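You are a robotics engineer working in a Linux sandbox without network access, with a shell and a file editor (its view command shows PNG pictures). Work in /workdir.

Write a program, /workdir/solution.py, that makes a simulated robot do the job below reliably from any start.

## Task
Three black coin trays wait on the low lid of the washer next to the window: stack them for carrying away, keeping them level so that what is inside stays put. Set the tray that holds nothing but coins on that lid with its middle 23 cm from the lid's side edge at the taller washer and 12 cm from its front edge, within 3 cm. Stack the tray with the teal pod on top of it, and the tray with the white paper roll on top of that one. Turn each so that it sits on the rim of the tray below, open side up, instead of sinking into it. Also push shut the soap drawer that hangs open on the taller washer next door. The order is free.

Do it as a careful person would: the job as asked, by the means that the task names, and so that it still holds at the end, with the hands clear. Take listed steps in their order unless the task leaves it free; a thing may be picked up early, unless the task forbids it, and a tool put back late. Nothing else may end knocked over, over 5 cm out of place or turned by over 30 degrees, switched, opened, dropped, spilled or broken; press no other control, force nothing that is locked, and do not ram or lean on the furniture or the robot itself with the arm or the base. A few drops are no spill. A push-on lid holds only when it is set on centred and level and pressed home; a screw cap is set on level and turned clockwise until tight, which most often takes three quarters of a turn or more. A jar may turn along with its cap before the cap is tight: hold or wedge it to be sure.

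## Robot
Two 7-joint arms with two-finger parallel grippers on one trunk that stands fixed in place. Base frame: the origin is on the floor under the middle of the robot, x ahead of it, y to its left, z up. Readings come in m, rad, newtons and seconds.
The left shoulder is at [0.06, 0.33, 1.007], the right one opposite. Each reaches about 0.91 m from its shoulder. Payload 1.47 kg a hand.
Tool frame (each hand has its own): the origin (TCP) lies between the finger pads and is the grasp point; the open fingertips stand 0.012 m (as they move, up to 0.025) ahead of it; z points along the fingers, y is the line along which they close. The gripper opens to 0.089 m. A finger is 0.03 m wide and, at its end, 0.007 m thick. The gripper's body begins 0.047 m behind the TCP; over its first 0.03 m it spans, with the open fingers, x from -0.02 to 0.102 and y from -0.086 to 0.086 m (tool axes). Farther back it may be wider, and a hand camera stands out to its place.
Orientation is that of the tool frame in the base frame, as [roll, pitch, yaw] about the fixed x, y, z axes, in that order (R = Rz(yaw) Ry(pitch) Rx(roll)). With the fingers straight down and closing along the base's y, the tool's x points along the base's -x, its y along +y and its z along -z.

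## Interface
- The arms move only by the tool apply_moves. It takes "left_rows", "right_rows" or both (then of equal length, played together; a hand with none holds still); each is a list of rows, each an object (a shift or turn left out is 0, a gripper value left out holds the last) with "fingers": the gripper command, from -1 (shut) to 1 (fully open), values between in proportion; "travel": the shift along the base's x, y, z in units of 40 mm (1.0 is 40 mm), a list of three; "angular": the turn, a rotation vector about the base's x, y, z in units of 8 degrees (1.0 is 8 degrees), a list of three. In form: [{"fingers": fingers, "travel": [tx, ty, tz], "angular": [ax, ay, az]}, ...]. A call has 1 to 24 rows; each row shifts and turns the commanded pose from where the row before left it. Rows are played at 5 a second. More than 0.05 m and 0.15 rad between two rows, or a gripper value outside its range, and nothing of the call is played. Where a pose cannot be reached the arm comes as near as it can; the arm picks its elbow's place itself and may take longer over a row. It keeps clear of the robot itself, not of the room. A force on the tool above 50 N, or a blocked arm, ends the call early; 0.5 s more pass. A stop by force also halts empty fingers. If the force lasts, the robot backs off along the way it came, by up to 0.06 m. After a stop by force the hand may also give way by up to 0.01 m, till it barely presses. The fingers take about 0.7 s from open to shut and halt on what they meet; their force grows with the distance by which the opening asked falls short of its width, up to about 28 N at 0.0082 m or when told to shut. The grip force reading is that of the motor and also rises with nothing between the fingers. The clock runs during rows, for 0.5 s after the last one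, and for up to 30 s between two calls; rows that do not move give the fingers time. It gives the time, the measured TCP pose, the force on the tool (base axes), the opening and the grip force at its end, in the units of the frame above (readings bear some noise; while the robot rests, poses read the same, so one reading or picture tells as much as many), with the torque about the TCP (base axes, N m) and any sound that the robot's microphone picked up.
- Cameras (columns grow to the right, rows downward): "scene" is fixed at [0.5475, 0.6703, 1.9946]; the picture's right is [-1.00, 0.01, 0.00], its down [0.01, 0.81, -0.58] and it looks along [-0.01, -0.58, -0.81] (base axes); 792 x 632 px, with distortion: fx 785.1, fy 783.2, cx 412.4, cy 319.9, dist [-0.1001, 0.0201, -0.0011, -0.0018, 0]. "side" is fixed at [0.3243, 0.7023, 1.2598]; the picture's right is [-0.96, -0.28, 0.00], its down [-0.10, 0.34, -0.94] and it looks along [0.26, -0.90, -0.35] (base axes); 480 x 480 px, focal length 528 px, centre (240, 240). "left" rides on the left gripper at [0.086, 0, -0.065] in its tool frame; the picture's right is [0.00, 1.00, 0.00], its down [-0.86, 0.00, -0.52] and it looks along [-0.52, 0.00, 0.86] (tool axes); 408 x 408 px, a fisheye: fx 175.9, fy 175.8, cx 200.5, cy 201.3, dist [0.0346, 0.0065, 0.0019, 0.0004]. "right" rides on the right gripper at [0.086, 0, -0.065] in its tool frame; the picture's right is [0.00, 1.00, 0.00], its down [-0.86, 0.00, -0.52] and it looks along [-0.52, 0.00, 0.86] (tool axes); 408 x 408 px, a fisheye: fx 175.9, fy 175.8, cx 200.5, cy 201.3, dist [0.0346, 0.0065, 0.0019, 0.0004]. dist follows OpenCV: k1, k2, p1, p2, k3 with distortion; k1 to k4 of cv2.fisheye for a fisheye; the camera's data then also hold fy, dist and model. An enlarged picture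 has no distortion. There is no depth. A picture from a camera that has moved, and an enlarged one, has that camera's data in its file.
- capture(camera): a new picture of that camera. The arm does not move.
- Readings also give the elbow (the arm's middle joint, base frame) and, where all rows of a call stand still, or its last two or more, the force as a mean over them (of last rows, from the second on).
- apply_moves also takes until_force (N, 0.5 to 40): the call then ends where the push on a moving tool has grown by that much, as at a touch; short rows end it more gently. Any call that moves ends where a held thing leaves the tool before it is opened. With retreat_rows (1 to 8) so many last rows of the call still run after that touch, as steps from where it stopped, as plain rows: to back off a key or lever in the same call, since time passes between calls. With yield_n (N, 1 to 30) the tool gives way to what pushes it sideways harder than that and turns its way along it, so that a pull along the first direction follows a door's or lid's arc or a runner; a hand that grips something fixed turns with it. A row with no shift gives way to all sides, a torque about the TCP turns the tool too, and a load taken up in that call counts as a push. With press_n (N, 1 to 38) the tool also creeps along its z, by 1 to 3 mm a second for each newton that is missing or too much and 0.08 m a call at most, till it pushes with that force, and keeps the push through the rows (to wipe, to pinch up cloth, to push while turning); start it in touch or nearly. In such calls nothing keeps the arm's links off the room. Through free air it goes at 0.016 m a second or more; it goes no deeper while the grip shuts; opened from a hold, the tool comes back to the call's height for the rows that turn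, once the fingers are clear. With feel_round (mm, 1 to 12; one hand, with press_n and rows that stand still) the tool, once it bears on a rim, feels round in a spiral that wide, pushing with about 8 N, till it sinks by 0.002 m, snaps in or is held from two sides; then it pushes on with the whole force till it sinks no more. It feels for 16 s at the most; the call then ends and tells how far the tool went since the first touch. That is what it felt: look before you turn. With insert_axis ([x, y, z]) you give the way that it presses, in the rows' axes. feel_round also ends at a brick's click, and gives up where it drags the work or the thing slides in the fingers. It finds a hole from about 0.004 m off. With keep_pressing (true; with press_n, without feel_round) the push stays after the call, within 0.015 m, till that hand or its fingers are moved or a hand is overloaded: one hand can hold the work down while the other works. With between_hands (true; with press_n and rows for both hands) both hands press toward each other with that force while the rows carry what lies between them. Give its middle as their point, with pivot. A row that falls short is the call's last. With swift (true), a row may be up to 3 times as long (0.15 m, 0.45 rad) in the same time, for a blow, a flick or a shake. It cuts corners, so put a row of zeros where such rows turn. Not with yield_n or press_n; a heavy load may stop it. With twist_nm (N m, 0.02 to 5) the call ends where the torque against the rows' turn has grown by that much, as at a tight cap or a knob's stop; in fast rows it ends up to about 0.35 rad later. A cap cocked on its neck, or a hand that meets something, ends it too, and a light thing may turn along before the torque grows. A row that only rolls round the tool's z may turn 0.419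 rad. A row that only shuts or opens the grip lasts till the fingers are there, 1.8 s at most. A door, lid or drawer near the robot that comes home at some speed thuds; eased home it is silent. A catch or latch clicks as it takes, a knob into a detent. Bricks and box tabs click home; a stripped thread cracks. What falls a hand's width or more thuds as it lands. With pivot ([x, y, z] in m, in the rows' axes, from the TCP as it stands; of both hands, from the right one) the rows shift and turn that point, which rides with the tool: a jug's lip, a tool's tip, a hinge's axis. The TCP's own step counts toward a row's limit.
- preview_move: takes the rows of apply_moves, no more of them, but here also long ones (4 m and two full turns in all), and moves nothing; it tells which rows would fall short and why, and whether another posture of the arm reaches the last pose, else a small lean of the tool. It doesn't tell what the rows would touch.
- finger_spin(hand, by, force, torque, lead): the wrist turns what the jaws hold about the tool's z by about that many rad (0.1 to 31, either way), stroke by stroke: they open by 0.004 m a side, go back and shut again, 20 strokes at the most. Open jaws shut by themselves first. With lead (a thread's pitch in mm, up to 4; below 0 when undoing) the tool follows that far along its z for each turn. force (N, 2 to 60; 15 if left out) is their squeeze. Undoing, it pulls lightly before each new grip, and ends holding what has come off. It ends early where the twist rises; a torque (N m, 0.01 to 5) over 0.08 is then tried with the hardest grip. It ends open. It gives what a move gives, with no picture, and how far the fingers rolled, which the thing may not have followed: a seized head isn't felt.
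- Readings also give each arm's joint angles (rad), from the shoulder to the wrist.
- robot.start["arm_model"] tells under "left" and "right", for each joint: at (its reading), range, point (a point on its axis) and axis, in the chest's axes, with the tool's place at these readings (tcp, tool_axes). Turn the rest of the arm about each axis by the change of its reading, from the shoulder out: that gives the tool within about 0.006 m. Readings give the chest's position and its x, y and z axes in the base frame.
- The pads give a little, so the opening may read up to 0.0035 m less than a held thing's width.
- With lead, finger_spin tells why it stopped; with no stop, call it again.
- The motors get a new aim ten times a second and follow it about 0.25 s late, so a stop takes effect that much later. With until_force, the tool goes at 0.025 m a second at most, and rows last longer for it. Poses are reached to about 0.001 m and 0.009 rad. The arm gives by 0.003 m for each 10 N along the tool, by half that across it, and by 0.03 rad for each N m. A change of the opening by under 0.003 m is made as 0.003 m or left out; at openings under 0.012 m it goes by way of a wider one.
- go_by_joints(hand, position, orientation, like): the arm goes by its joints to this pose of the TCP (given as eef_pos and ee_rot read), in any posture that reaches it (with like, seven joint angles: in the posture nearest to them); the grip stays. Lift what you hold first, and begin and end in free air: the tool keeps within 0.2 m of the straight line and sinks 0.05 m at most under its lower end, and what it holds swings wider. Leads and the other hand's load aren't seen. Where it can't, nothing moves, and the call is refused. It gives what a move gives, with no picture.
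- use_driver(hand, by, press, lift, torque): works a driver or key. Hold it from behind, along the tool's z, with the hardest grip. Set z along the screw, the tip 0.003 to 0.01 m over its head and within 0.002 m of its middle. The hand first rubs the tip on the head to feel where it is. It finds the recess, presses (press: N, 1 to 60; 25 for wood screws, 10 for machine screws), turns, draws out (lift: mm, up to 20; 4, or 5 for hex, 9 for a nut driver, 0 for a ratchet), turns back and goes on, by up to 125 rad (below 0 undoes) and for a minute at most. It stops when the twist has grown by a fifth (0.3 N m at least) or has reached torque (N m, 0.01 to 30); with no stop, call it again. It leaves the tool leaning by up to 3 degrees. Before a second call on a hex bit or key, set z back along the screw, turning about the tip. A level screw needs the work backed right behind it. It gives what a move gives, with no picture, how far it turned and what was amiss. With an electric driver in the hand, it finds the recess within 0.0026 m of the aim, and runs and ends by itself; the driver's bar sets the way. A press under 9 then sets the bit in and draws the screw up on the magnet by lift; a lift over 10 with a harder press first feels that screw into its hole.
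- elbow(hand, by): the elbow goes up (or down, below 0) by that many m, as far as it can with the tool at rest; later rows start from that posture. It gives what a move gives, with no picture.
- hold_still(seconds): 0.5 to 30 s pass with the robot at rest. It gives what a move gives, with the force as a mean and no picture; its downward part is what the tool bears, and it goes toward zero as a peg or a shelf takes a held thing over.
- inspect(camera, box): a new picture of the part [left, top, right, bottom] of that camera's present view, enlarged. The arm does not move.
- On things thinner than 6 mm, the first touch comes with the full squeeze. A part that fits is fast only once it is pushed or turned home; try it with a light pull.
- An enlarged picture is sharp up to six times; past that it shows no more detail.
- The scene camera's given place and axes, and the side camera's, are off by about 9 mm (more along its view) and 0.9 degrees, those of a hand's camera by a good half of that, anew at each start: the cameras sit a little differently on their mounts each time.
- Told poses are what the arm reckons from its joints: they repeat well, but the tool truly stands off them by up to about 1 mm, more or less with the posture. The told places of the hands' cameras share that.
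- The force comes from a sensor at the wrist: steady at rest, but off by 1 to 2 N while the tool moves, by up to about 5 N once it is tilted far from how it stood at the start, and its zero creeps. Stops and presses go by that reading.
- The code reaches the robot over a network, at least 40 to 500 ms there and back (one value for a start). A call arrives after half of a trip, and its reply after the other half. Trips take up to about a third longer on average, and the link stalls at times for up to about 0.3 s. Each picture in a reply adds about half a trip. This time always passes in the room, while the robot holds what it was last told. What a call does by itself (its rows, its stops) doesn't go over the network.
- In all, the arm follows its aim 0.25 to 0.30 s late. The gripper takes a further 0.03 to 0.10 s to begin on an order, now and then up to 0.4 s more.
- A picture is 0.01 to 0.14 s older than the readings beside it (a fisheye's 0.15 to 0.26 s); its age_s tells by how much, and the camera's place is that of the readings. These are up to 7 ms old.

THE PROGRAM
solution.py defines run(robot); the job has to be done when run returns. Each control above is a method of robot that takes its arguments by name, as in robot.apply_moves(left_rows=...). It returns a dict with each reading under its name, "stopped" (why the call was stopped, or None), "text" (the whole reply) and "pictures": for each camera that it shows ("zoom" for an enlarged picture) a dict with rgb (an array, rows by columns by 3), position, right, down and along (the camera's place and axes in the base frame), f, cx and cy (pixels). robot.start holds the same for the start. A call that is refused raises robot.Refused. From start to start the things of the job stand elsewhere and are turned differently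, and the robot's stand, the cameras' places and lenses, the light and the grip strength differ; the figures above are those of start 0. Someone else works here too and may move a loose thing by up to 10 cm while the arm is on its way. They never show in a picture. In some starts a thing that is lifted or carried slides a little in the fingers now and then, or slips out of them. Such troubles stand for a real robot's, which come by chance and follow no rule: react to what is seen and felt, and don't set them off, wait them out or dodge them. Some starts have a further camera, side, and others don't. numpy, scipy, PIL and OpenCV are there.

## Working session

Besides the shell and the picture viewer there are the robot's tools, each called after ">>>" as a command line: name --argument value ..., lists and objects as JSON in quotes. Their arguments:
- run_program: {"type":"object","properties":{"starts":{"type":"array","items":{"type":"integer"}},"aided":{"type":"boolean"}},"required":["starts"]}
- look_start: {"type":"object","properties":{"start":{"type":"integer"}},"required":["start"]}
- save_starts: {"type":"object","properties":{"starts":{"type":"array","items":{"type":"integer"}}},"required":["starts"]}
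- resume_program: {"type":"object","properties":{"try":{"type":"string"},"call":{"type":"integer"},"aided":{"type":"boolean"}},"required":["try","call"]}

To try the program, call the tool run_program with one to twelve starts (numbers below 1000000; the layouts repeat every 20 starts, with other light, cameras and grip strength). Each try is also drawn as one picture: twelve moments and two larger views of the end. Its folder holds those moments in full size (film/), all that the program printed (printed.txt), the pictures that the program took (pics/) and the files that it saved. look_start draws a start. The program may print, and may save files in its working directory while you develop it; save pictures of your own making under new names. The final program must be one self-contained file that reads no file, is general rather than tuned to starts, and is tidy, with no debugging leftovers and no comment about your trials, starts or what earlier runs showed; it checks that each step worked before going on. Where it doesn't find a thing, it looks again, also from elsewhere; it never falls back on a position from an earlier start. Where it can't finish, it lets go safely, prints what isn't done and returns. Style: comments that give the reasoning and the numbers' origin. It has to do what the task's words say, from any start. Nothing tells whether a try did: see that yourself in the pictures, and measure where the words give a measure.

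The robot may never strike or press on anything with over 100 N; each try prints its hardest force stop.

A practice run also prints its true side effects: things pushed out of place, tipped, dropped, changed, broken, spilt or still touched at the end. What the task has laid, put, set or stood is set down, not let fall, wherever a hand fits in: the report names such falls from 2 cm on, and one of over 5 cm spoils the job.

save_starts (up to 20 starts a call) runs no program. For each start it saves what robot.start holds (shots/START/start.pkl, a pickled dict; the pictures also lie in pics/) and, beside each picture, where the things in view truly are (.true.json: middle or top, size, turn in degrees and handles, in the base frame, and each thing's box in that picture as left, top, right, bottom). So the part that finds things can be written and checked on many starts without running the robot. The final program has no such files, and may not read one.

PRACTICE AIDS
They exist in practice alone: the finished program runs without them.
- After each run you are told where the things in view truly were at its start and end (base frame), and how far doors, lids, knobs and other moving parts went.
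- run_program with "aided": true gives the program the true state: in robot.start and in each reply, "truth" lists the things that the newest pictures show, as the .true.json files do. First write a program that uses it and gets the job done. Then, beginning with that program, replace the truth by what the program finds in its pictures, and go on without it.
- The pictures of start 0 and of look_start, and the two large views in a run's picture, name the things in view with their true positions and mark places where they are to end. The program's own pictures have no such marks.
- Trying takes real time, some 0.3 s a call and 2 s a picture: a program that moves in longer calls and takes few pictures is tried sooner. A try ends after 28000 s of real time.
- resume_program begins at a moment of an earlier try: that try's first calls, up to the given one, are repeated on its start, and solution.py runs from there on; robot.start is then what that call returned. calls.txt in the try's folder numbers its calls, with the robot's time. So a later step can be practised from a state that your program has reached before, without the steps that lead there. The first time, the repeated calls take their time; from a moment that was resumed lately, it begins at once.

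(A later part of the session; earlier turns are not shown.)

>>> run_program --starts '[120,121,122,123,124,125,126,127,128,129,130,131]' --aided true

```text
start 120: the program ran to its end; ended at 159 s after 86 calls; force stops 0; side effects: none; picture: runs/011_start120/film.png
truly, at the start (base frame, m): washer 1 coin tray middle [0.718, 0.009, 0.933], turned -90.0 degrees; washer 4 lid top [0.74, -0.211, 0.905], turned -90.0 degrees; washer 2 coin tray middle [0.73, -0.22, 0.933], turned -90.0 degrees; washer 3 coin tray middle [0.73, -0.37, 0.933], turned -90.0 degrees; washer 3 soap drawer middle [0.556, 0.207, 0.794], slid to 0.1 (shut 0.0, open 0.15); washer 3 stop key middle [0.607, 0.335, 0.934], slid to -0.0 (shut 0.0, open 0.003); quarter middle [0.676, -0.006, 0.91], turned -108.0 degrees
truly, at the end (base frame, m): washer 1 coin tray middle [0.72, -0.101, 0.933], turned -110.0 degrees; washer 4 lid top [0.74, -0.211, 0.905], turned -90.0 degrees; washer 2 coin tray middle [0.72, -0.101, 0.989], turned -20.0 degrees; washer 3 coin tray middle [0.721, -0.099, 1.045], turned -110.0 degrees; washer 3 soap drawer middle [0.656, 0.207, 0.794], slid to -0.0 (shut 0.0, open 0.15); washer 3 hot key middle [0.611, 0.612, 0.959], slid to -0.0 (shut 0.0, open 0.003); washer 3 warm key middle [0.611, 0.578, 0.959], slid to -0.0 (shut 0.0, open 0.003); washer 3 cold key middle [0.611, 0.544, 0.959], slid to -0.0 (shut 0.0, open 0.003); washer 3 normal key middle [0.606, 0.612, 0.927], slid to -0.0 (shut 0.0, open 0.003); washer 3 gentle key middle [0.606, 0.578, 0.927], slid to -0.0 (shut 0.0, open 0.003); washer 3 quick key middle [0.606, 0.544, 0.927], slid to -0.0 (shut 0.0, open 0.003); washer 3 rinse key middle [0.606, 0.51, 0.927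], slid to -0.0 (shut 0.0, open 0.003); sliding window middle [0.214, -0.72, 1.423], slid to 0.0 (shut 0.0, open 0.55)
truly, parts that move: washer 3 soap drawer slides from 0 (shut) to 150 (open) mm: 100 at the start, -0 to 100 on the way, -0 at the end; washer 3 stop key slides from 0 (shut) to 3 (open) mm: -0 at the start, -0 to -0 on the way, -0 at the end; washer 3 hot key slides from 0 (shut) to 3 (open) mm: -0 at the start, -0 to -0 on the way, -0 at the end; washer 3 warm key slides from 0 (shut) to 3 (open) mm: -0 at the start, -0 to -0 on the way, -0 at the end; washer 3 cold key slides from 0 (shut) to 3 (open) mm: -0 at the start, -0 to -0 on the way, -0 at the end; washer 3 normal key slides from 0 (shut) to 3 (open) mm: -0 at the start, -0 to -0 on the way, -0 at the end; washer 3 gentle key slides from 0 (shut) to 3 (open) mm: -0 at the start, -0 to -0 on the way, -0 at the end; washer 3 quick key slides from 0 (shut) to 3 (open) mm: -0 at the start, -0 to -0 on the way, -0 at the end
Done.

start 121: the program ran to its end; ended at 154 s after 86 calls; force stops 0; side effects: none; picture: runs/011_start121/film.png
truly, at the start (base frame, m): washer 1 coin tray middle [0.691, 0.139, 0.933], turned -90.0 degrees; washer 4 lid top [0.69, -0.161, 0.905], turned -90.0 degrees; washer 2 coin tray middle [0.68, -0.17, 0.933], turned -90.0 degrees; washer 3 coin tray middle [0.68, -0.32, 0.933], turned -90.0 degrees; washer 3 soap drawer middle [0.506, 0.257, 0.794], slid to 0.1 (shut 0.0, open 0.15); dollar coin middle [0.638, -0.154, 0.91], turned 17.0 degrees; quarter middle [0.638, -0.186, 0.91], turned -57.0 degrees; washer 3 stop key middle [0.557, 0.385, 0.934], slid to -0.0 (shut 0.0, open 0.003); quarter middle [0.666, -0.155, 0.91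], turned 172.0 degrees; quarter middle [0.666, -0.185, 0.91], turned -70.0 degrees; dollar coin middle [0.638, -0.304, 0.91], turned -5.0 degrees; dollar coin middle [0.649, 0.154, 0.91], turned -108.0 degrees; quarter middle [0.649, 0.124, 0.91], turned -108.0 degrees; washer 3 start key middle [0.557, 0.435, 0.934], slid to -0.0 (shut 0.0, open 0.003); quarter middle [0.638, -0.336, 0.91], turned 120.0 degrees; dollar coin middle [0.694, -0.186, 0.91], turned -36.0 degrees
truly, at the end (base frame, m): washer 1 coin tray middle [0.67, -0.05, 0.933], turned -90.0 degrees; washer 4 lid top [0.69, -0.161, 0.905], turned -90.0 degrees; washer 2 coin tray middle [0.669, -0.053, 0.989], turned 0.0 degrees; washer 3 coin tray middle [0.67, -0.051, 1.045], turned -90.0 degrees; washer 3 soap drawer middle [0.606, 0.257, 0.794], slid to -0.0 (shut 0.0, open 0.15); washer 3 cold key middle [0.561, 0.594, 0.959], slid to -0.0 (shut 0.0, open 0.003); washer 3 warm key middle [0.561, 0.628, 0.959], slid to -0.0 (shut 0.0, open 0.003); washer 3 hot key middle [0.561, 0.662, 0.959], slid to -0.0 (shut 0.0, open 0.003); washer 3 quick key middle [0.556, 0.594, 0.927], slid to -0.0 (shut 0.0, open 0.003); washer 3 gentle key middle [0.556, 0.628, 0.927], slid to -0.0 (shut 0.0, open 0.003); washer 3 rinse key middle [0.556, 0.56, 0.927], slid to -0.0 (shut 0.0, open 0.003); washer 3 normal key middle [0.556, 0.662, 0.927], slid to -0.0 (shut 0.0, open 0.003); washer 3 start key middle [0.557, 0.435, 0.934], slid to -0.0 (shut 0.0, open 0.003); sliding window middle [0.164, -0.67, 1.423], slid to 0.0 (shut 0.0, open 0.55); washer 3 stop key middle [0.557, 0.385, 0.934], slid to -0.0 (shut 0.0, open 0.003); washer 3 vault lock middle [0.59, 0.775, 0.93], turned to 0.0 degrees (shut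 0.0, open 90.0)
truly, parts that move: washer 3 soap drawer slides from 0 (shut) to 150 (open) mm: 100 at the start, 0 to 100 on the way, -0 at the end; washer 3 stop key slides from 0 (shut) to 3 (open) mm: -0 at the start, -0 to -0 on the way, -0 at the end; washer 3 start key slides from 0 (shut) to 3 (open) mm: -0 at the start, -0 to -0 on the way, -0 at the end; washer 3 cold key slides from 0 (shut) to 3 (open) mm: -0 at the start, -0 to -0 on the way, -0 at the end; washer 3 warm key slides from 0 (shut) to 3 (open) mm: -0 at the start, -0 to -0 on the way, -0 at the end; washer 3 hot key slides from 0 (shut) to 3 (open) mm: -0 at the start, -0 to -0 on the way, -0 at the end; washer 3 quick key slides from 0 (shut) to 3 (open) mm: -0 at the start, -0 to -0 on the way, -0 at the end; washer 3 gentle key slides from 0 (shut) to 3 (open) mm: -0 at the start, -0 to -0 on the way, -0 at the end
Done.

start 122: the program ran to its end; ended at 158 s after 87 calls; force stops 0; side effects: none; picture: runs/011_start122/film.png
truly, at the start (base frame, m): washer 1 coin tray middle [0.679, 0.087, 0.933], turned -90.0 degrees; washer 4 lid top [0.69, -0.161, 0.905], turned -90.0 degrees; washer 2 coin tray middle [0.68, -0.17, 0.933], turned -90.0 degrees; washer 3 coin tray middle [0.68, -0.32, 0.933], turned -90.0 degrees; washer 3 soap drawer middle [0.506, 0.257, 0.794], slid to 0.1 (shut 0.0, open 0.15); quarter middle [0.666, -0.185, 0.91], turned -70.0 degrees; dollar coin middle [0.694, -0.186, 0.91], turned -36.0 degrees; ticket roll middle [0.68, -0.32, 0.939], turned -90.0 degrees; quarter middle [0.637, 0.072, 0.91], turned -108.0 degrees; detergent pod middle [0.71, -0.17, 0.92], turned -90.0 degrees; washer 3 stop key middle [0.557,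 0.385, 0.934], slid to -0.0 (shut 0.0, open 0.003)
truly, at the end (base frame, m): washer 1 coin tray middle [0.67, -0.05, 0.933], turned -90.0 degrees; washer 4 lid top [0.69, -0.161, 0.905], turned -90.0 degrees; washer 2 coin tray middle [0.672, -0.049, 0.989], turned 0.0 degrees; washer 3 coin tray middle [0.671, -0.048, 1.045], turned -89.0 degrees; washer 3 soap drawer middle [0.606, 0.257, 0.794], slid to -0.0 (shut 0.0, open 0.15); washer 3 cold key middle [0.561, 0.594, 0.959], slid to -0.0 (shut 0.0, open 0.003); washer 3 warm key middle [0.561, 0.628, 0.959], slid to -0.0 (shut 0.0, open 0.003); washer 3 hot key middle [0.561, 0.662, 0.959], slid to -0.0 (shut 0.0, open 0.003); washer 3 quick key middle [0.556, 0.594, 0.927], slid to -0.0 (shut 0.0, open 0.003); washer 3 gentle key middle [0.556, 0.628, 0.927], slid to -0.0 (shut 0.0, open 0.003); washer 3 rinse key middle [0.556, 0.56, 0.927], slid to -0.0 (shut 0.0, open 0.003); washer 3 normal key middle [0.556, 0.662, 0.927], slid to -0.0 (shut 0.0, open 0.003); washer 3 start key middle [0.557, 0.435, 0.934], slid to -0.0 (shut 0.0, open 0.003); sliding window middle [0.164, -0.67, 1.423], slid to 0.0 (shut 0.0, open 0.55); washer 3 stop key middle [0.557, 0.385, 0.934], slid to -0.0 (shut 0.0, open 0.003)
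truly, parts that move: washer 3 soap drawer slides from 0 (shut) to 150 (open) mm: 100 at the start, 0 to 100 on the way, -0 at the end; washer 3 stop key slides from 0 (shut) to 3 (open) mm: -0 at the start, -0 to -0 on the way, -0 at the end; washer 3 cold key slides from 0 (shut) to 3 (open) mm: -0 at the start, -0 to -0 on the way, -0 at the end; washer 3 warm key slides from 0 (shut) to 3 (open) mm: -0 at the start, -0 to -0 on the way, -0 at the end; washer 3 hot key slides from 0 (shut) to 3 (open) mm: -0 at the start, -0 to -0 on the way, -0 at the end; washer 3 quick key slides from 0 (shut) to 3 (open) mm: -0 at the start, -0 to -0 on the way, -0 at the end; washer 3 gentle key slides from 0 (shut) to 3 (open) mm: -0 at the start, -0 to -0 on the way, -0 at the end; washer 3 rinse key slides from 0 (shut) to 3 (open) mm: -0 at the start, -0 to -0 on the way, -0 at the end
Done.

start 123: the program ran to its end; ended at 267 s after 121 calls; force stops 0; side effects: none; picture: runs/011_start123/film.png
truly, at the start (base frame, m): washer 1 coin tray middle [0.712, 0.154, 0.933], turned -90.0 degrees; washer 4 lid top [0.74, -0.111, 0.905], turned -90.0 degrees; washer 2 coin tray middle [0.73, -0.12, 0.933], turned -90.0 degrees; washer 3 coin tray middle [0.73, -0.27, 0.933], turned -90.0 degrees; washer 3 soap drawer middle [0.556, 0.307, 0.794], slid to 0.1 (shut 0.0, open 0.15); washer 3 stop key middle [0.607, 0.435, 0.934], slid to -0.0 (shut 0.0, open 0.003); quarter middle [0.698, 0.138, 0.91], turned 57.0 degrees
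truly, at the end (base frame, m): washer 1 coin tray middle [0.718, -0.001, 0.933], turned -110.0 degrees; washer 4 lid top [0.74, -0.111, 0.905], turned -90.0 degrees; washer 2 coin tray middle [0.718, 0.002, 0.989], turned -19.0 degrees; washer 3 coin tray middle [0.718, 0.005, 1.045], turned -109.0 degrees; washer 3 soap drawer middle [0.656, 0.307, 0.794], slid to -0.0 (shut 0.0, open 0.15); sliding window middle [0.214, -0.62, 1.423], slid to 0.0 (shut 0.0, open 0.55); washer 3 cold key middle [0.611, 0.644, 0.959], slid to -0.0 (shut 0.0, open 0.003); washer 3 warm key middle [0.611, 0.678, 0.959], slid to -0.0 (shut 0.0, open 0.003); washer 3 hot key middle [0.611, 0.712, 0.959], slid to -0.0 (shut 0.0, open 0.003); washer 3 rinse key middle [0.606, 0.61, 0.927], slid to -0.0 (shut 0.0, open 0.003); washer 3 quick key middle [0.606, 0.644, 0.927], slid to -0.0 (shut 0.0, open 0.003); washer 3 gentle key middle [0.606, 0.678, 0.927], slid to -0.0 (shut 0.0, open 0.003); washer 3 start key middle [0.607, 0.485, 0.934], slid to -0.0 (shut 0.0, open 0.003); washer 3 normal key middle [0.606, 0.712, 0.927], slid to -0.0 (shut 0.0, open 0.003); washer 3 stop key middle [0.607, 0.435, 0.934], slid to -0.0 (shut 0.0, open 0.003)
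truly, parts that move: washer 3 soap drawer slides from 0 (shut) to 150 (open) mm: 100 at the start, -0 to 100 on the way, -0 at the end; washer 3 stop key slides from 0 (shut) to 3 (open) mm: -0 at the start, -0 to -0 on the way, -0 at the end; washer 3 cold key slides from 0 (shut) to 3 (open) mm: -0 at the start, -0 to -0 on the way, -0 at the end; washer 3 warm key slides from 0 (shut) to 3 (open) mm: -0 at the start, -0 to -0 on the way, -0 at the end; washer 3 hot key slides from 0 (shut) to 3 (open) mm: -0 at the start, -0 to -0 on the way, -0 at the end; washer 3 rinse key slides from 0 (shut) to 3 (open) mm: -0 at the start, -0 to -0 on the way, -0 at the end; washer 3 quick key slides from 0 (shut) to 3 (open) mm: -0 at the start, -0 to -0 on the way, -0 at the end; washer 3 gentle key slides from 0 (shut) to 3 (open) mm: -0 at the start, -0 to -0 on the way, -0 at the end
Looking again: the roll tray slipped out of the fingers.
Looking again: the roll tray slipped out of the fingers.
Done.

start 124: the program ran to its end; ended at 166 s after 87 calls; force stops 0; side effects: none; picture: runs/011_start124/film.png
truly, at the start (base frame, m): washer 1 coin tray middle [0.555, -0.384, 0.933], turned -135.0 degrees; washer 4 lid top [0.409, -0.566, 0.905], turned -135.0 degrees; washer 2 coin tray middle [0.396, -0.566, 0.933], turned -135.0 degrees; washer 3 coin tray middle [0.29, -0.672, 0.933], turned -135.0 degrees; washer 3 soap drawer middle [0.575, -0.14, 0.794], slid to 0.1 (shut 0.0, open 0.15); quarter middle [0.355, -0.547, 0.91], turned -102.0 degrees; dollar coin middle [0.378, -0.525, 0.91], turned -28.0 degrees; quarter middle [0.376, -0.566, 0.91], turned -115.0 degrees; detergent pod middle [0.417, -0.587, 0.92], turned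 -135.0 degrees; quarter middle [0.397, -0.545, 0.91], turned 127.0 degrees; dollar coin middle [0.395, -0.587, 0.91], turned -81.0 degrees; quarter middle [0.417, -0.564, 0.91], turned 102.0 degrees; ticket roll middle [0.29, -0.672, 0.939], turned -135.0 degrees; dollar coin middle [0.272, -0.631, 0.91], turned -50.0 degrees; washer 4 stop key middle [0.518, -0.68, 0.971], slid to -0.0 (shut 0.0, open 0.003); washer 4 start key middle [0.553, -0.645, 0.971], slid to -0.0 (shut 0.0, open 0.003)
truly, at the end (base frame, m): washer 1 coin tray middle [0.474, -0.474, 0.933], turned -135.0 degrees; washer 4 lid top [0.409, -0.566, 0.905], turned -135.0 degrees; washer 2 coin tray middle [0.477, -0.475, 0.989], turned 135.0 degrees; washer 3 coin tray middle [0.476, -0.473, 1.045], turned -135.0 degrees; washer 3 soap drawer middle [0.646, -0.211, 0.794], slid to -0.0 (shut 0.0, open 0.15); quarter middle [0.435, -0.454, 1.022], turned 75.0 degrees; dollar coin middle [0.458, -0.431, 1.022], turned -50.0 degrees; ticket roll middle [0.476, -0.472, 1.051], turned -135.0 degrees; quarter middle [0.455, -0.473, 1.022], turned -78.0 degrees; quarter middle [0.478, -0.451, 1.022], turned 21.0 degrees; dollar coin middle [0.456, -0.474, 0.966], turned -171.0 degrees; quarter middle [0.494, -0.514, 1.022], turned -151.0 degrees; detergent pod middle [0.456, -0.496, 0.976], turned 135.0 degrees; quarter middle [0.476, -0.454, 0.966], turned 155.0 degrees; quarter middle [0.495, -0.434, 0.966], turned 168.0 degrees; quarter middle [0.498, -0.476, 0.966], turned 37.0 degrees
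truly, parts that move: washer 3 soap drawer slides from 0 (shut) to 150 (open) mm: 100 at the start, -0 to 100 on the way, -0 at the end; washer 4 stop key slides from 0 (shut) to 3 (open) mm: -0 at the start, -0 to -0 on the way, -0 at the end; washer 4 start key slides from 0 (shut) to 3 (open) mm: -0 at the start, -0 to -0 on the way, -0 at the end; washer 4 cold key slides from 0 (shut) to 3 (open) mm: -0 at the start, -0 to -0 on the way, -0 at the end; washer 4 warm key slides from 0 (shut) to 3 (open) mm: -0 at the start, -0 to -0 on the way, -0 at the end; washer 4 soap drawer slides from 0 (shut) to 150 (open) mm: 0 at the start, 0 to 0 on the way, 0 at the end; washer 3 stop key slides from 0 (shut) to 3 (open) mm: -0 at the start, -0 to -0 on the way, -0 at the end; washer 3 start key slides from 0 (shut) to 3 (open) mm: -0 at the start, -0 to -0 on the way, -0 at the end
Done.

start 125: the program ran to its end; ended at 188 s after 103 calls; force stops 0; side effects: none; picture: runs/011_start125/film.png
truly, at the start (base frame, m): washer 1 coin tray middle [0.691, 0.093, 0.933], turned -90.0 degrees; washer 4 lid top [0.69, -0.161, 0.905], turned -90.0 degrees; washer 2 coin tray middle [0.68, -0.17, 0.933], turned -90.0 degrees; washer 3 coin tray middle [0.68, -0.32, 0.933], turned -90.0 degrees; washer 3 soap drawer middle [0.506, 0.257, 0.794], slid to 0.1 (shut 0.0, open 0.15); quarter middle [0.638, -0.186, 0.91], turned -57.0 degrees; washer 3 stop key middle [0.557, 0.385, 0.934], slid to -0.0 (shut 0.0, open 0.003); quarter middle [0.666, -0.185, 0.91], turned -70.0 degrees; washer 3 start key middle [0.557, 0.435, 0.934], slid to -0.0 (shut 0.0, open 0.003); dollar coin middle [0.649, 0.108, 0.91], turned -108.0 degrees; quarter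 middle [0.649, 0.078, 0.91], turned -108.0 degrees; quarter middle [0.638, -0.336, 0.91], turned 120.0 degrees; dollar coin middle [0.694, -0.186, 0.91], turned -36.0 degrees; ticket roll middle [0.68, -0.32, 0.939], turned -90.0 degrees; detergent pod middle [0.71, -0.17, 0.92], turned -90.0 degrees; quarter middle [0.677, 0.109, 0.91], turned 62.0 degrees
truly, at the end (base frame, m): washer 1 coin tray middle [0.67, -0.05, 0.933], turned -90.0 degrees; washer 4 lid top [0.69, -0.161, 0.905], turned -90.0 degrees; washer 2 coin tray middle [0.672, -0.049, 0.989], turned 0.0 degrees; washer 3 coin tray middle [0.672, -0.049, 1.045], turned -91.0 degrees; washer 3 soap drawer middle [0.606, 0.257, 0.794], slid to -0.0 (shut 0.0, open 0.15); washer 3 cold key middle [0.561, 0.594, 0.959], slid to -0.0 (shut 0.0, open 0.003); washer 3 warm key middle [0.561, 0.628, 0.959], slid to -0.0 (shut 0.0, open 0.003); washer 3 hot key middle [0.561, 0.662, 0.959], slid to -0.0 (shut 0.0, open 0.003); washer 3 quick key middle [0.556, 0.594, 0.927], slid to -0.0 (shut 0.0, open 0.003); washer 3 gentle key middle [0.556, 0.628, 0.927], slid to -0.0 (shut 0.0, open 0.003); washer 3 rinse key middle [0.556, 0.56, 0.927], slid to -0.0 (shut 0.0, open 0.003); washer 3 normal key middle [0.556, 0.662, 0.927], slid to -0.0 (shut 0.0, open 0.003); washer 3 start key middle [0.557, 0.435, 0.934], slid to -0.0 (shut 0.0, open 0.003); sliding window middle [0.164, -0.67, 1.423], slid to 0.0 (shut 0.0, open 0.55); washer 3 stop key middle [0.557, 0.385, 0.934], slid to -0.0 (shut 0.0, open 0.003); washer 3 vault lock middle [0.59, 0.775, 0.93], turned to 0.0 degrees (shut 0.0, open 90.0)
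truly, parts that move: washer 3 soap drawer slides from 0 (shut) to 150 (open) mm: 100 at the start, 0 to 100 on the way, -0 at the end; washer 3 stop key slides from 0 (shut) to 3 (open) mm: -0 at the start, -0 to -0 on the way, -0 at the end; washer 3 start key slides from 0 (shut) to 3 (open) mm: -0 at the start, -0 to -0 on the way, -0 at the end; washer 3 cold key slides from 0 (shut) to 3 (open) mm: -0 at the start, -0 to -0 on the way, -0 at the end; washer 3 warm key slides from 0 (shut) to 3 (open) mm: -0 at the start, -0 to -0 on the way, -0 at the end; washer 3 hot key slides from 0 (shut) to 3 (open) mm: -0 at the start, -0 to -0 on the way, -0 at the end; washer 3 quick key slides from 0 (shut) to 3 (open) mm: -0 at the start, -0 to -0 on the way, -0 at the end; washer 3 gentle key slides from 0 (shut) to 3 (open) mm: -0 at the start, -0 to -0 on the way, -0 at the end
Looking again: the roll tray slipped out of the fingers.
Done.

start 126: the program ran to its end; ended at 190 s after 86 calls; force stops 0; side effects: none; picture: runs/011_start126/film.png
truly, at the start (base frame, m): washer 1 coin tray middle [0.517, -0.419, 0.933], turned -135.0 degrees; washer 4 lid top [0.374, -0.602, 0.905], turned -135.0 degrees; washer 2 coin tray middle [0.361, -0.601, 0.933], turned -135.0 degrees; washer 3 coin tray middle [0.255, -0.707, 0.933], turned -135.0 degrees; washer 3 soap drawer middle [0.54, -0.176, 0.794], slid to 0.1 (shut 0.0, open 0.15); quarter middle [0.362, -0.58, 0.91], turned 127.0 degrees; dollar coin middle [0.342, -0.56, 0.91], turned -28.0 degrees; detergent pod middle [0.382, -0.622, 0.92], turned -135.0 degrees; quarter middle [0.382, -0.6, 0.91], turned 102.0 degrees; washer 4 start key middle [0.518, -0.68, 0.971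], slid to -0.0 (shut 0.0, open 0.003); washer 4 cold key middle [0.633, -0.571, 0.996], slid to -0.0 (shut 0.0, open 0.003); dollar coin middle [0.516, -0.44, 0.91], turned 59.0 degrees; quarter middle [0.496, -0.421, 0.91], turned 12.0 degrees; quarter middle [0.34, -0.602, 0.91], turned -115.0 degrees; washer 4 rinse key middle [0.606, -0.591, 0.964], slid to -0.0 (shut 0.0, open 0.003); quarter middle [0.32, -0.583, 0.91], turned -102.0 degrees
truly, at the end (base frame, m): washer 1 coin tray middle [0.439, -0.509, 0.933], turned -135.0 degrees; washer 4 lid top [0.374, -0.602, 0.905], turned -135.0 degrees; washer 2 coin tray middle [0.442, -0.508, 0.989], turned 136.0 degrees; washer 3 coin tray middle [0.439, -0.506, 1.045], turned -134.0 degrees; washer 3 soap drawer middle [0.611, -0.246, 0.794], slid to -0.0 (shut 0.0, open 0.15); dollar coin middle [0.421, -0.465, 1.022], turned -49.0 degrees; quarter middle [0.398, -0.488, 1.022], turned 75.0 degrees; ticket roll middle [0.44, -0.506, 1.051], turned -134.0 degrees; quarter middle [0.481, -0.524, 1.022], turned 77.0 degrees; quarter middle [0.46, -0.467, 0.966], turned 169.0 degrees; detergent pod middle [0.421, -0.529, 0.976], turned 136.0 degrees; dollar coin middle [0.483, -0.489, 0.966], turned -117.0 degrees; quarter middle [0.444, -0.529, 0.966], turned 12.0 degrees; dollar coin middle [0.421, -0.468, 0.91], turned -153.0 degrees; quarter middle [0.399, -0.489, 0.91], turned -154.0 degrees; quarter middle [0.441, -0.487, 0.91], turned 17.0 degrees
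truly, parts that move: washer 3 soap drawer slides from 0 (shut) to 150 (open) mm: 100 at the start, 0 to 100 on the way, -0 at the end; washer 4 start key slides from 0 (shut) to 3 (open) mm: -0 at the start, -0 to -0 on the way, -0 at the end; washer 4 cold key slides from 0 (shut) to 3 (open) mm: -0 at the start, -0 to -0 on the way, -0 at the end; washer 4 rinse key slides from 0 (shut) to 3 (open) mm: -0 at the start, -0 to -0 on the way, -0 at the end; washer 4 warm key slides from 0 (shut) to 3 (open) mm: -0 at the start, -0 to -0 on the way, -0 at the end; washer 4 hot key slides from 0 (shut) to 3 (open) mm: -0 at the start, -0 to -0 on the way, -0 at the end; washer 4 soap drawer slides from 0 (shut) to 150 (open) mm: 0 at the start, 0 to 0 on the way, 0 at the end; washer 4 stop key slides from 0 (shut) to 3 (open) mm: -0 at the start, -0 to -0 on the way, -0 at the end
Done.

start 127: the program ran to its end; ended at 152 s after 86 calls; force stops 0; side effects: none; picture: runs/011_start127/film.png
truly, at the start (base frame, m): washer 1 coin tray middle [0.692, 0.046, 0.933], turned -90.0 degrees; washer 4 lid top [0.69, -0.211, 0.905], turned -90.0 degrees; washer 2 coin tray middle [0.68, -0.22, 0.933], turned -90.0 degrees; washer 3 coin tray middle [0.68, -0.37, 0.933], turned -90.0 degrees; washer 3 soap drawer middle [0.506, 0.207, 0.794], slid to 0.1 (shut 0.0, open 0.15); washer 3 hot key middle [0.561, 0.612, 0.959], slid to -0.0 (shut 0.0, open 0.003); washer 3 warm key middle [0.561, 0.578, 0.959], slid to -0.0 (shut 0.0, open 0.003); washer 3 cold key middle [0.561, 0.544, 0.959], slid to -0.0 (shut 0.0, open 0.003); washer 3 normal key middle [0.556, 0.612, 0.927], slid to -0.0 (shut 0.0, open 0.003); washer 3 gentle key middle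 [0.556, 0.578, 0.927], slid to -0.0 (shut 0.0, open 0.003); washer 3 quick key middle [0.556, 0.544, 0.927], slid to -0.0 (shut 0.0, open 0.003); washer 3 vault lock middle [0.59, 0.725, 0.93], turned to 0.0 degrees (shut 0.0, open 90.0); washer 3 rinse key middle [0.556, 0.51, 0.927], slid to -0.0 (shut 0.0, open 0.003); washer 3 coin vault middle [0.65, 0.725, 0.899], slid to 0.0 (shut 0.0, open 0.16); washer 3 start key middle [0.557, 0.385, 0.934], slid to -0.0 (shut 0.0, open 0.003); washer 3 stop key middle [0.557, 0.335, 0.934], slid to -0.0 (shut 0.0, open 0.003)
truly, at the end (base frame, m): washer 1 coin tray middle [0.669, -0.101, 0.933], turned -90.0 degrees; washer 4 lid top [0.69, -0.211, 0.905], turned -90.0 degrees; washer 2 coin tray middle [0.671, -0.1, 0.989], turned 0.0 degrees; washer 3 coin tray middle [0.67, -0.099, 1.045], turned -90.0 degrees; washer 3 soap drawer middle [0.606, 0.207, 0.794], slid to -0.0 (shut 0.0, open 0.15); washer 3 hot key middle [0.561, 0.612, 0.959], slid to -0.0 (shut 0.0, open 0.003); washer 3 warm key middle [0.561, 0.578, 0.959], slid to -0.0 (shut 0.0, open 0.003); washer 3 cold key middle [0.561, 0.544, 0.959], slid to -0.0 (shut 0.0, open 0.003); washer 3 normal key middle [0.556, 0.612, 0.927], slid to -0.0 (shut 0.0, open 0.003); washer 3 gentle key middle [0.556, 0.578, 0.927], slid to -0.0 (shut 0.0, open 0.003); washer 3 quick key middle [0.556, 0.544, 0.927], slid to -0.0 (shut 0.0, open 0.003); washer 3 rinse key middle [0.556, 0.51, 0.927], slid to -0.0 (shut 0.0, open 0.003); washer 3 vault lock middle [0.59, 0.725, 0.93], turned to 0.0 degrees (shut 0.0, open 90.0); quarter middle [0.628, -0.115, 1.022], turned 119.0 degrees; washer 3 start key middle [0.557, 0.385, 0.934], slid to -0.0 (shut 0.0, open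 0.003); dollar coin middle [0.628, -0.083, 1.022], turned -5.0 degrees
truly, parts that move: washer 3 soap drawer slides from 0 (shut) to 150 (open) mm: 100 at the start, -0 to 100 on the way, -0 at the end; washer 3 hot key slides from 0 (shut) to 3 (open) mm: -0 at the start, -0 to -0 on the way, -0 at the end; washer 3 warm key slides from 0 (shut) to 3 (open) mm: -0 at the start, -0 to -0 on the way, -0 at the end; washer 3 cold key slides from 0 (shut) to 3 (open) mm: -0 at the start, -0 to -0 on the way, -0 at the end; washer 3 normal key slides from 0 (shut) to 3 (open) mm: -0 at the start, -0 to -0 on the way, -0 at the end; washer 3 gentle key slides from 0 (shut) to 3 (open) mm: -0 at the start, -0 to -0 on the way, -0 at the end; washer 3 quick key slides from 0 (shut) to 3 (open) mm: -0 at the start, -0 to -0 on the way, -0 at the end; washer 3 vault lock turns from 0 (shut) to 90 (open) degrees: 0 at the start, 0 to 0 on the way, 0 at the end
Done.

start 128: the program ran to its end; ended at 158 s after 87 calls; force stops 0; side effects: none; picture: runs/011_start128/film.png
truly, at the start (base frame, m): washer 1 coin tray middle [0.679, 0.157, 0.933], turned -90.0 degrees; washer 4 lid top [0.69, -0.111, 0.905], turned -90.0 degrees; washer 2 coin tray middle [0.68, -0.12, 0.933], turned -90.0 degrees; washer 3 coin tray middle [0.68, -0.27, 0.933], turned -90.0 degrees; washer 3 soap drawer middle [0.506, 0.307, 0.794], slid to 0.1 (shut 0.0, open 0.15); quarter middle [0.637, 0.142, 0.91], turned -108.0 degrees; dollar coin middle [0.637, 0.172, 0.91], turned -108.0 degrees; quarter middle [0.665, 0.141, 0.91], turned 57.0 degrees; quarter middle [0.665, 0.173, 0.91], turned 62.0 degrees; quarter middle [0.638, -0.136, 0.91], turned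 -57.0 degrees; dollar coin middle [0.638, -0.104, 0.91], turned 17.0 degrees; dollar coin middle [0.638, -0.254, 0.91], turned -5.0 degrees; washer 3 stop key middle [0.557, 0.435, 0.934], slid to -0.0 (shut 0.0, open 0.003); quarter middle [0.638, -0.286, 0.91], turned 120.0 degrees; quarter middle [0.666, -0.135, 0.91], turned -70.0 degrees; dollar coin middle [0.693, 0.141, 0.91], turned 104.0 degrees
truly, at the end (base frame, m): washer 1 coin tray middle [0.67, 0.0, 0.933], turned -90.0 degrees; washer 4 lid top [0.69, -0.111, 0.905], turned -90.0 degrees; washer 2 coin tray middle [0.671, -0.001, 0.989], turned 1.0 degrees; washer 3 coin tray middle [0.671, 0.002, 1.045], turned -89.0 degrees; washer 3 soap drawer middle [0.606, 0.307, 0.794], slid to -0.0 (shut 0.0, open 0.15); washer 3 cold key middle [0.561, 0.644, 0.959], slid to -0.0 (shut 0.0, open 0.003); washer 3 warm key middle [0.561, 0.678, 0.959], slid to -0.0 (shut 0.0, open 0.003); washer 3 hot key middle [0.561, 0.712, 0.959], slid to -0.0 (shut 0.0, open 0.003); washer 3 rinse key middle [0.556, 0.61, 0.927], slid to -0.0 (shut 0.0, open 0.003); washer 3 quick key middle [0.556, 0.644, 0.927], slid to -0.0 (shut 0.0, open 0.003); washer 3 gentle key middle [0.556, 0.678, 0.927], slid to -0.0 (shut 0.0, open 0.003); sliding window middle [0.164, -0.62, 1.423], slid to 0.0 (shut 0.0, open 0.55); washer 3 start key middle [0.557, 0.485, 0.934], slid to -0.0 (shut 0.0, open 0.003); washer 3 normal key middle [0.556, 0.712, 0.927], slid to -0.0 (shut 0.0, open 0.003); washer 3 stop key middle [0.557, 0.435, 0.934], slid to -0.0 (shut 0.0, open 0.003)
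truly, parts that move: washer 3 soap drawer slides from 0 (shut) to 150 (open) mm: 100 at the start, -0 to 100 on the way, -0 at the end; washer 3 stop key slides from 0 (shut) to 3 (open) mm: -0 at the start, -0 to -0 on the way, -0 at the end; washer 3 cold key slides from 0 (shut) to 3 (open) mm: -0 at the start, -0 to -0 on the way, -0 at the end; washer 3 warm key slides from 0 (shut) to 3 (open) mm: -0 at the start, -0 to -0 on the way, -0 at the end; washer 3 hot key slides from 0 (shut) to 3 (open) mm: -0 at the start, -0 to -0 on the way, -0 at the end; washer 3 rinse key slides from 0 (shut) to 3 (open) mm: -0 at the start, -0 to -0 on the way, -0 at the end; washer 3 quick key slides from 0 (shut) to 3 (open) mm: -0 at the start, -0 to -0 on the way, -0 at the end; washer 3 gentle key slides from 0 (shut) to 3 (open) mm: -0 at the start, -0 to -0 on the way, -0 at the end
Done.

start 129: the program ran to its end; ended at 195 s after 87 calls; force stops 0; side effects: none; picture: runs/011_start129/film.png
truly, at the start (base frame, m): washer 1 coin tray middle [0.535, -0.448, 0.933], turned -135.0 degrees; washer 4 lid top [0.374, -0.602, 0.905], turned -135.0 degrees; washer 2 coin tray middle [0.361, -0.601, 0.933], turned -135.0 degrees; washer 3 coin tray middle [0.255, -0.707, 0.933], turned -135.0 degrees; washer 3 soap drawer middle [0.54, -0.176, 0.794], slid to 0.1 (shut 0.0, open 0.15); quarter middle [0.514, -0.449, 0.91], turned 12.0 degrees; quarter middle [0.537, -0.426, 0.91], turned 17.0 degrees; dollar coin middle [0.534, -0.469, 0.91], turned 59.0 degrees; quarter middle [0.362, -0.58, 0.91], turned 127.0 degrees; quarter middle [0.556, -0.447, 0.91], turned -125.0 degrees; quarter middle [0.34, -0.602, 0.91], turned -115.0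 degrees; quarter middle [0.382, -0.6, 0.91], turned 102.0 degrees; detergent pod middle [0.382, -0.622, 0.92], turned -135.0 degrees; dollar coin middle [0.359, -0.622, 0.91], turned -81.0 degrees; washer 4 cold key middle [0.633, -0.571, 0.996], slid to -0.0 (shut 0.0, open 0.003); washer 4 warm key middle [0.657, -0.547, 0.996], slid to -0.0 (shut 0.0, open 0.003)
truly, at the end (base frame, m): washer 1 coin tray middle [0.438, -0.509, 0.933], turned -135.0 degrees; washer 4 lid top [0.374, -0.602, 0.905], turned -135.0 degrees; washer 2 coin tray middle [0.441, -0.508, 0.989], turned 136.0 degrees; washer 3 coin tray middle [0.439, -0.508, 1.045], turned -134.0 degrees; washer 3 soap drawer middle [0.611, -0.247, 0.794], slid to -0.0 (shut 0.0, open 0.15); dollar coin middle [0.42, -0.467, 1.022], turned -49.0 degrees; quarter middle [0.397, -0.491, 1.022], turned 76.0 degrees; ticket roll middle [0.439, -0.508, 1.051], turned -134.0 degrees; quarter middle [0.458, -0.467, 0.966], turned 169.0 degrees; quarter middle [0.48, -0.526, 1.022], turned 77.0 degrees; detergent pod middle [0.419, -0.53, 0.976], turned 136.0 degrees; dollar coin middle [0.481, -0.49, 0.966], turned -117.0 degrees; quarter middle [0.442, -0.529, 0.966], turned 12.0 degrees; dollar coin middle [0.42, -0.468, 0.91], turned -153.0 degrees; quarter middle [0.398, -0.49, 0.91], turned -154.0 degrees; quarter middle [0.44, -0.488, 0.91], turned 17.0 degrees
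truly, parts that move: washer 3 soap drawer slides from 0 (shut) to 150 (open) mm: 100 at the start, 0 to 100 on the way, -0 at the end; washer 4 cold key slides from 0 (shut) to 3 (open) mm: -0 at the start, -0 to -0 on the way, -0 at the end; washer 4 warm key slides from 0 (shut) to 3 (open) mm: -0 at the start, -0 to -0 on the way, -0 at the end; washer 4 hot key slides from 0 (shut) to 3 (open) mm: -0 at the start, -0 to -0 on the way, -0 at the end; washer 4 soap drawer slides from 0 (shut) to 150 (open) mm: 0 at the start, 0 to 0 on the way, 0 at the end; washer 4 stop key slides from 0 (shut) to 3 (open) mm: -0 at the start, -0 to -0 on the way, -0 at the end; washer 3 stop key slides from 0 (shut) to 3 (open) mm: -0 at the start, -0 to -0 on the way, -0 at the end; washer 3 start key slides from 0 (shut) to 3 (open) mm: -0 at the start, -0 to -0 on the way, -0 at the end
Done.

start 130: the program ran to its end; ended at 321 s after 148 calls; force stops 0; side effects: none; picture: runs/011_start130/film.png
truly, at the start (base frame, m): washer 1 coin tray middle [0.61, -0.348, 0.933], turned -135.0 degrees; washer 4 lid top [0.41, -0.566, 0.905], turned -135.0 degrees; washer 2 coin tray middle [0.396, -0.566, 0.933], turned -135.0 degrees; washer 3 coin tray middle [0.29, -0.672, 0.933], turned -135.0 degrees; washer 3 soap drawer middle [0.575, -0.14, 0.794], slid to 0.1 (shut 0.0, open 0.15); dollar coin middle [0.378, -0.525, 0.91], turned -28.0 degrees; quarter middle [0.355, -0.547, 0.91], turned -102.0 degrees; quarter middle [0.397, -0.545, 0.91], turned 127.0 degrees; quarter middle [0.376, -0.566, 0.91], turned -115.0 degrees; detergent pod middle [0.417, -0.587, 0.92], turned -135.0 degrees; dollar coin middle [0.395, -0.587, 0.91],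 turned -81.0 degrees; washer 3 stop key middle [0.702, -0.086, 0.934], slid to -0.0 (shut 0.0, open 0.003); ticket roll middle [0.29, -0.672, 0.939], turned -135.0 degrees; dollar coin middle [0.272, -0.63, 0.91], turned -50.0 degrees; quarter middle [0.249, -0.653, 0.91], turned 75.0 degrees; dollar coin middle [0.591, -0.307, 0.91], turned -153.0 degrees
truly, at the end (base frame, m): washer 1 coin tray middle [0.474, -0.474, 0.933], turned -135.0 degrees; washer 4 lid top [0.41, -0.566, 0.905], turned -135.0 degrees; washer 2 coin tray middle [0.476, -0.473, 0.989], turned 134.0 degrees; washer 3 coin tray middle [0.476, -0.474, 1.045], turned -135.0 degrees; washer 3 soap drawer middle [0.646, -0.211, 0.794], slid to -0.0 (shut 0.0, open 0.15); quarter middle [0.435, -0.455, 1.022], turned 74.0 degrees; dollar coin middle [0.458, -0.432, 1.022], turned -50.0 degrees; ticket roll middle [0.475, -0.474, 1.051], turned -136.0 degrees; quarter middle [0.455, -0.475, 1.022], turned -78.0 degrees; quarter middle [0.477, -0.453, 1.022], turned 20.0 degrees; dollar coin middle [0.455, -0.471, 0.966], turned -172.0 degrees; detergent pod middle [0.454, -0.494, 0.976], turned 134.0 degrees; quarter middle [0.494, -0.515, 1.022], turned -151.0 degrees; quarter middle [0.475, -0.452, 0.966], turned 154.0 degrees; quarter middle [0.516, -0.493, 1.022], turned 76.0 degrees; quarter middle [0.495, -0.432, 0.966], turned 167.0 degrees
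truly, parts that move: washer 3 soap drawer slides from 0 (shut) to 150 (open) mm: 100 at the start, -0 to 100 on the way, -0 at the end; washer 3 stop key slides from 0 (shut) to 3 (open) mm: -0 at the start, -0 to -0 on the way, -0 at the end; washer 4 stop key slides from 0 (shut) to 3 (open) mm: -0 at the start, -0 to -0 on the way, -0 at the end; washer 4 cold key slides from 0 (shut) to 3 (open) mm: -0 at the start, -0 to -0 on the way, -0 at the end; washer 3 start key slides from 0 (shut) to 3 (open) mm: -0 at the start, -0 to -0 on the way, -0 at the end; washer 3 rinse key slides from 0 (shut) to 3 (open) mm: -0 at the start, -0 to -0 on the way, -0 at the end; washer 3 quick key slides from 0 (shut) to 3 (open) mm: -0 at the start, -0 to -0 on the way, -0 at the end; washer 3 door turns from 0 (shut) to 112 (open) degrees: 0 at the start, 0 to 0 on the way, 0 at the end
Looking again: the coins tray slid in the fingers.
Looking again: the coins tray slid in the fingers.
Looking again: the coins tray slid in the fingers.
Done.

start 131: the program ran to its end; ended at 183 s after 88 calls; force stops 0; side effects: none; picture: runs/011_start131/film.png
truly, at the start (base frame, m): washer 1 coin tray middle [0.669, 0.065, 0.933], turned -90.0 degrees; washer 4 lid top [0.69, -0.211, 0.905], turned -90.0 degrees; washer 2 coin tray middle [0.68, -0.22, 0.933], turned -90.0 degrees; washer 3 coin tray middle [0.68, -0.37, 0.933], turned -90.0 degrees; washer 3 soap drawer middle [0.506, 0.207, 0.794], slid to 0.1 (shut 0.0, open 0.15); washer 3 stop key middle [0.557, 0.335, 0.934], slid to -0.0 (shut 0.0, open 0.003); quarter middle [0.627, 0.05, 0.91], turned -108.0 degrees; washer 3 start key middle [0.557, 0.385, 0.934], slid to -0.0 (shut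 0.0, open 0.003); quarter middle [0.655, 0.049, 0.91], turned 57.0 degrees; quarter middle [0.638, -0.236, 0.91], turned -57.0 degrees; dollar coin middle [0.683, 0.049, 0.91], turned 104.0 degrees; quarter middle [0.666, -0.235, 0.91], turned -70.0 degrees
truly, at the end (base frame, m): washer 1 coin tray middle [0.671, -0.101, 0.933], turned -90.0 degrees; washer 4 lid top [0.69, -0.211, 0.905], turned -90.0 degrees; washer 2 coin tray middle [0.673, -0.101, 0.989], turned 0.0 degrees; washer 3 coin tray middle [0.672, -0.099, 1.045], turned -91.0 degrees; washer 3 soap drawer middle [0.606, 0.207, 0.794], slid to -0.0 (shut 0.0, open 0.15); washer 3 hot key middle [0.561, 0.612, 0.959], slid to -0.0 (shut 0.0, open 0.003); washer 3 warm key middle [0.561, 0.578, 0.959], slid to -0.0 (shut 0.0, open 0.003); washer 3 cold key middle [0.561, 0.544, 0.959], slid to -0.0 (shut 0.0, open 0.003); washer 3 normal key middle [0.556, 0.612, 0.927], slid to -0.0 (shut 0.0, open 0.003); washer 3 gentle key middle [0.556, 0.578, 0.927], slid to -0.0 (shut 0.0, open 0.003); washer 3 quick key middle [0.556, 0.544, 0.927], slid to -0.0 (shut 0.0, open 0.003); washer 3 rinse key middle [0.556, 0.51, 0.927], slid to -0.0 (shut 0.0, open 0.003); washer 3 vault lock middle [0.59, 0.725, 0.93], turned to 0.0 degrees (shut 0.0, open 90.0); quarter middle [0.63, -0.115, 1.022], turned 119.0 degrees; washer 3 start key middle [0.557, 0.385, 0.934], slid to -0.0 (shut 0.0, open 0.003)
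truly, parts that move: washer 3 soap drawer slides from 0 (shut) to 150 (open) mm: 100 at the start, -0 to 100 on the way, -0 at the end; washer 3 stop key slides from 0 (shut) to 3 (open) mm: -0 at the start, -0 to -0 on the way, -0 at the end; washer 3 start key slides from 0 (shut) to 3 (open) mm: -0 at the start, -0 to -0 on the way, -0 at the end; washer 3 hot key slides from 0 (shut) to 3 (open) mm: -0 at the start, -0 to -0 on the way, -0 at the end; washer 3 warm key slides from 0 (shut) to 3 (open) mm: -0 at the start, -0 to -0 on the way, -0 at the end; washer 3 cold key slides from 0 (shut) to 3 (open) mm: -0 at the start, -0 to -0 on the way, -0 at the end; washer 3 normal key slides from 0 (shut) to 3 (open) mm: -0 at the start, -0 to -0 on the way, -0 at the end; washer 3 gentle key slides from 0 (shut) to 3 (open) mm: -0 at the start, -0 to -0 on the way, -0 at the end
Done.
```

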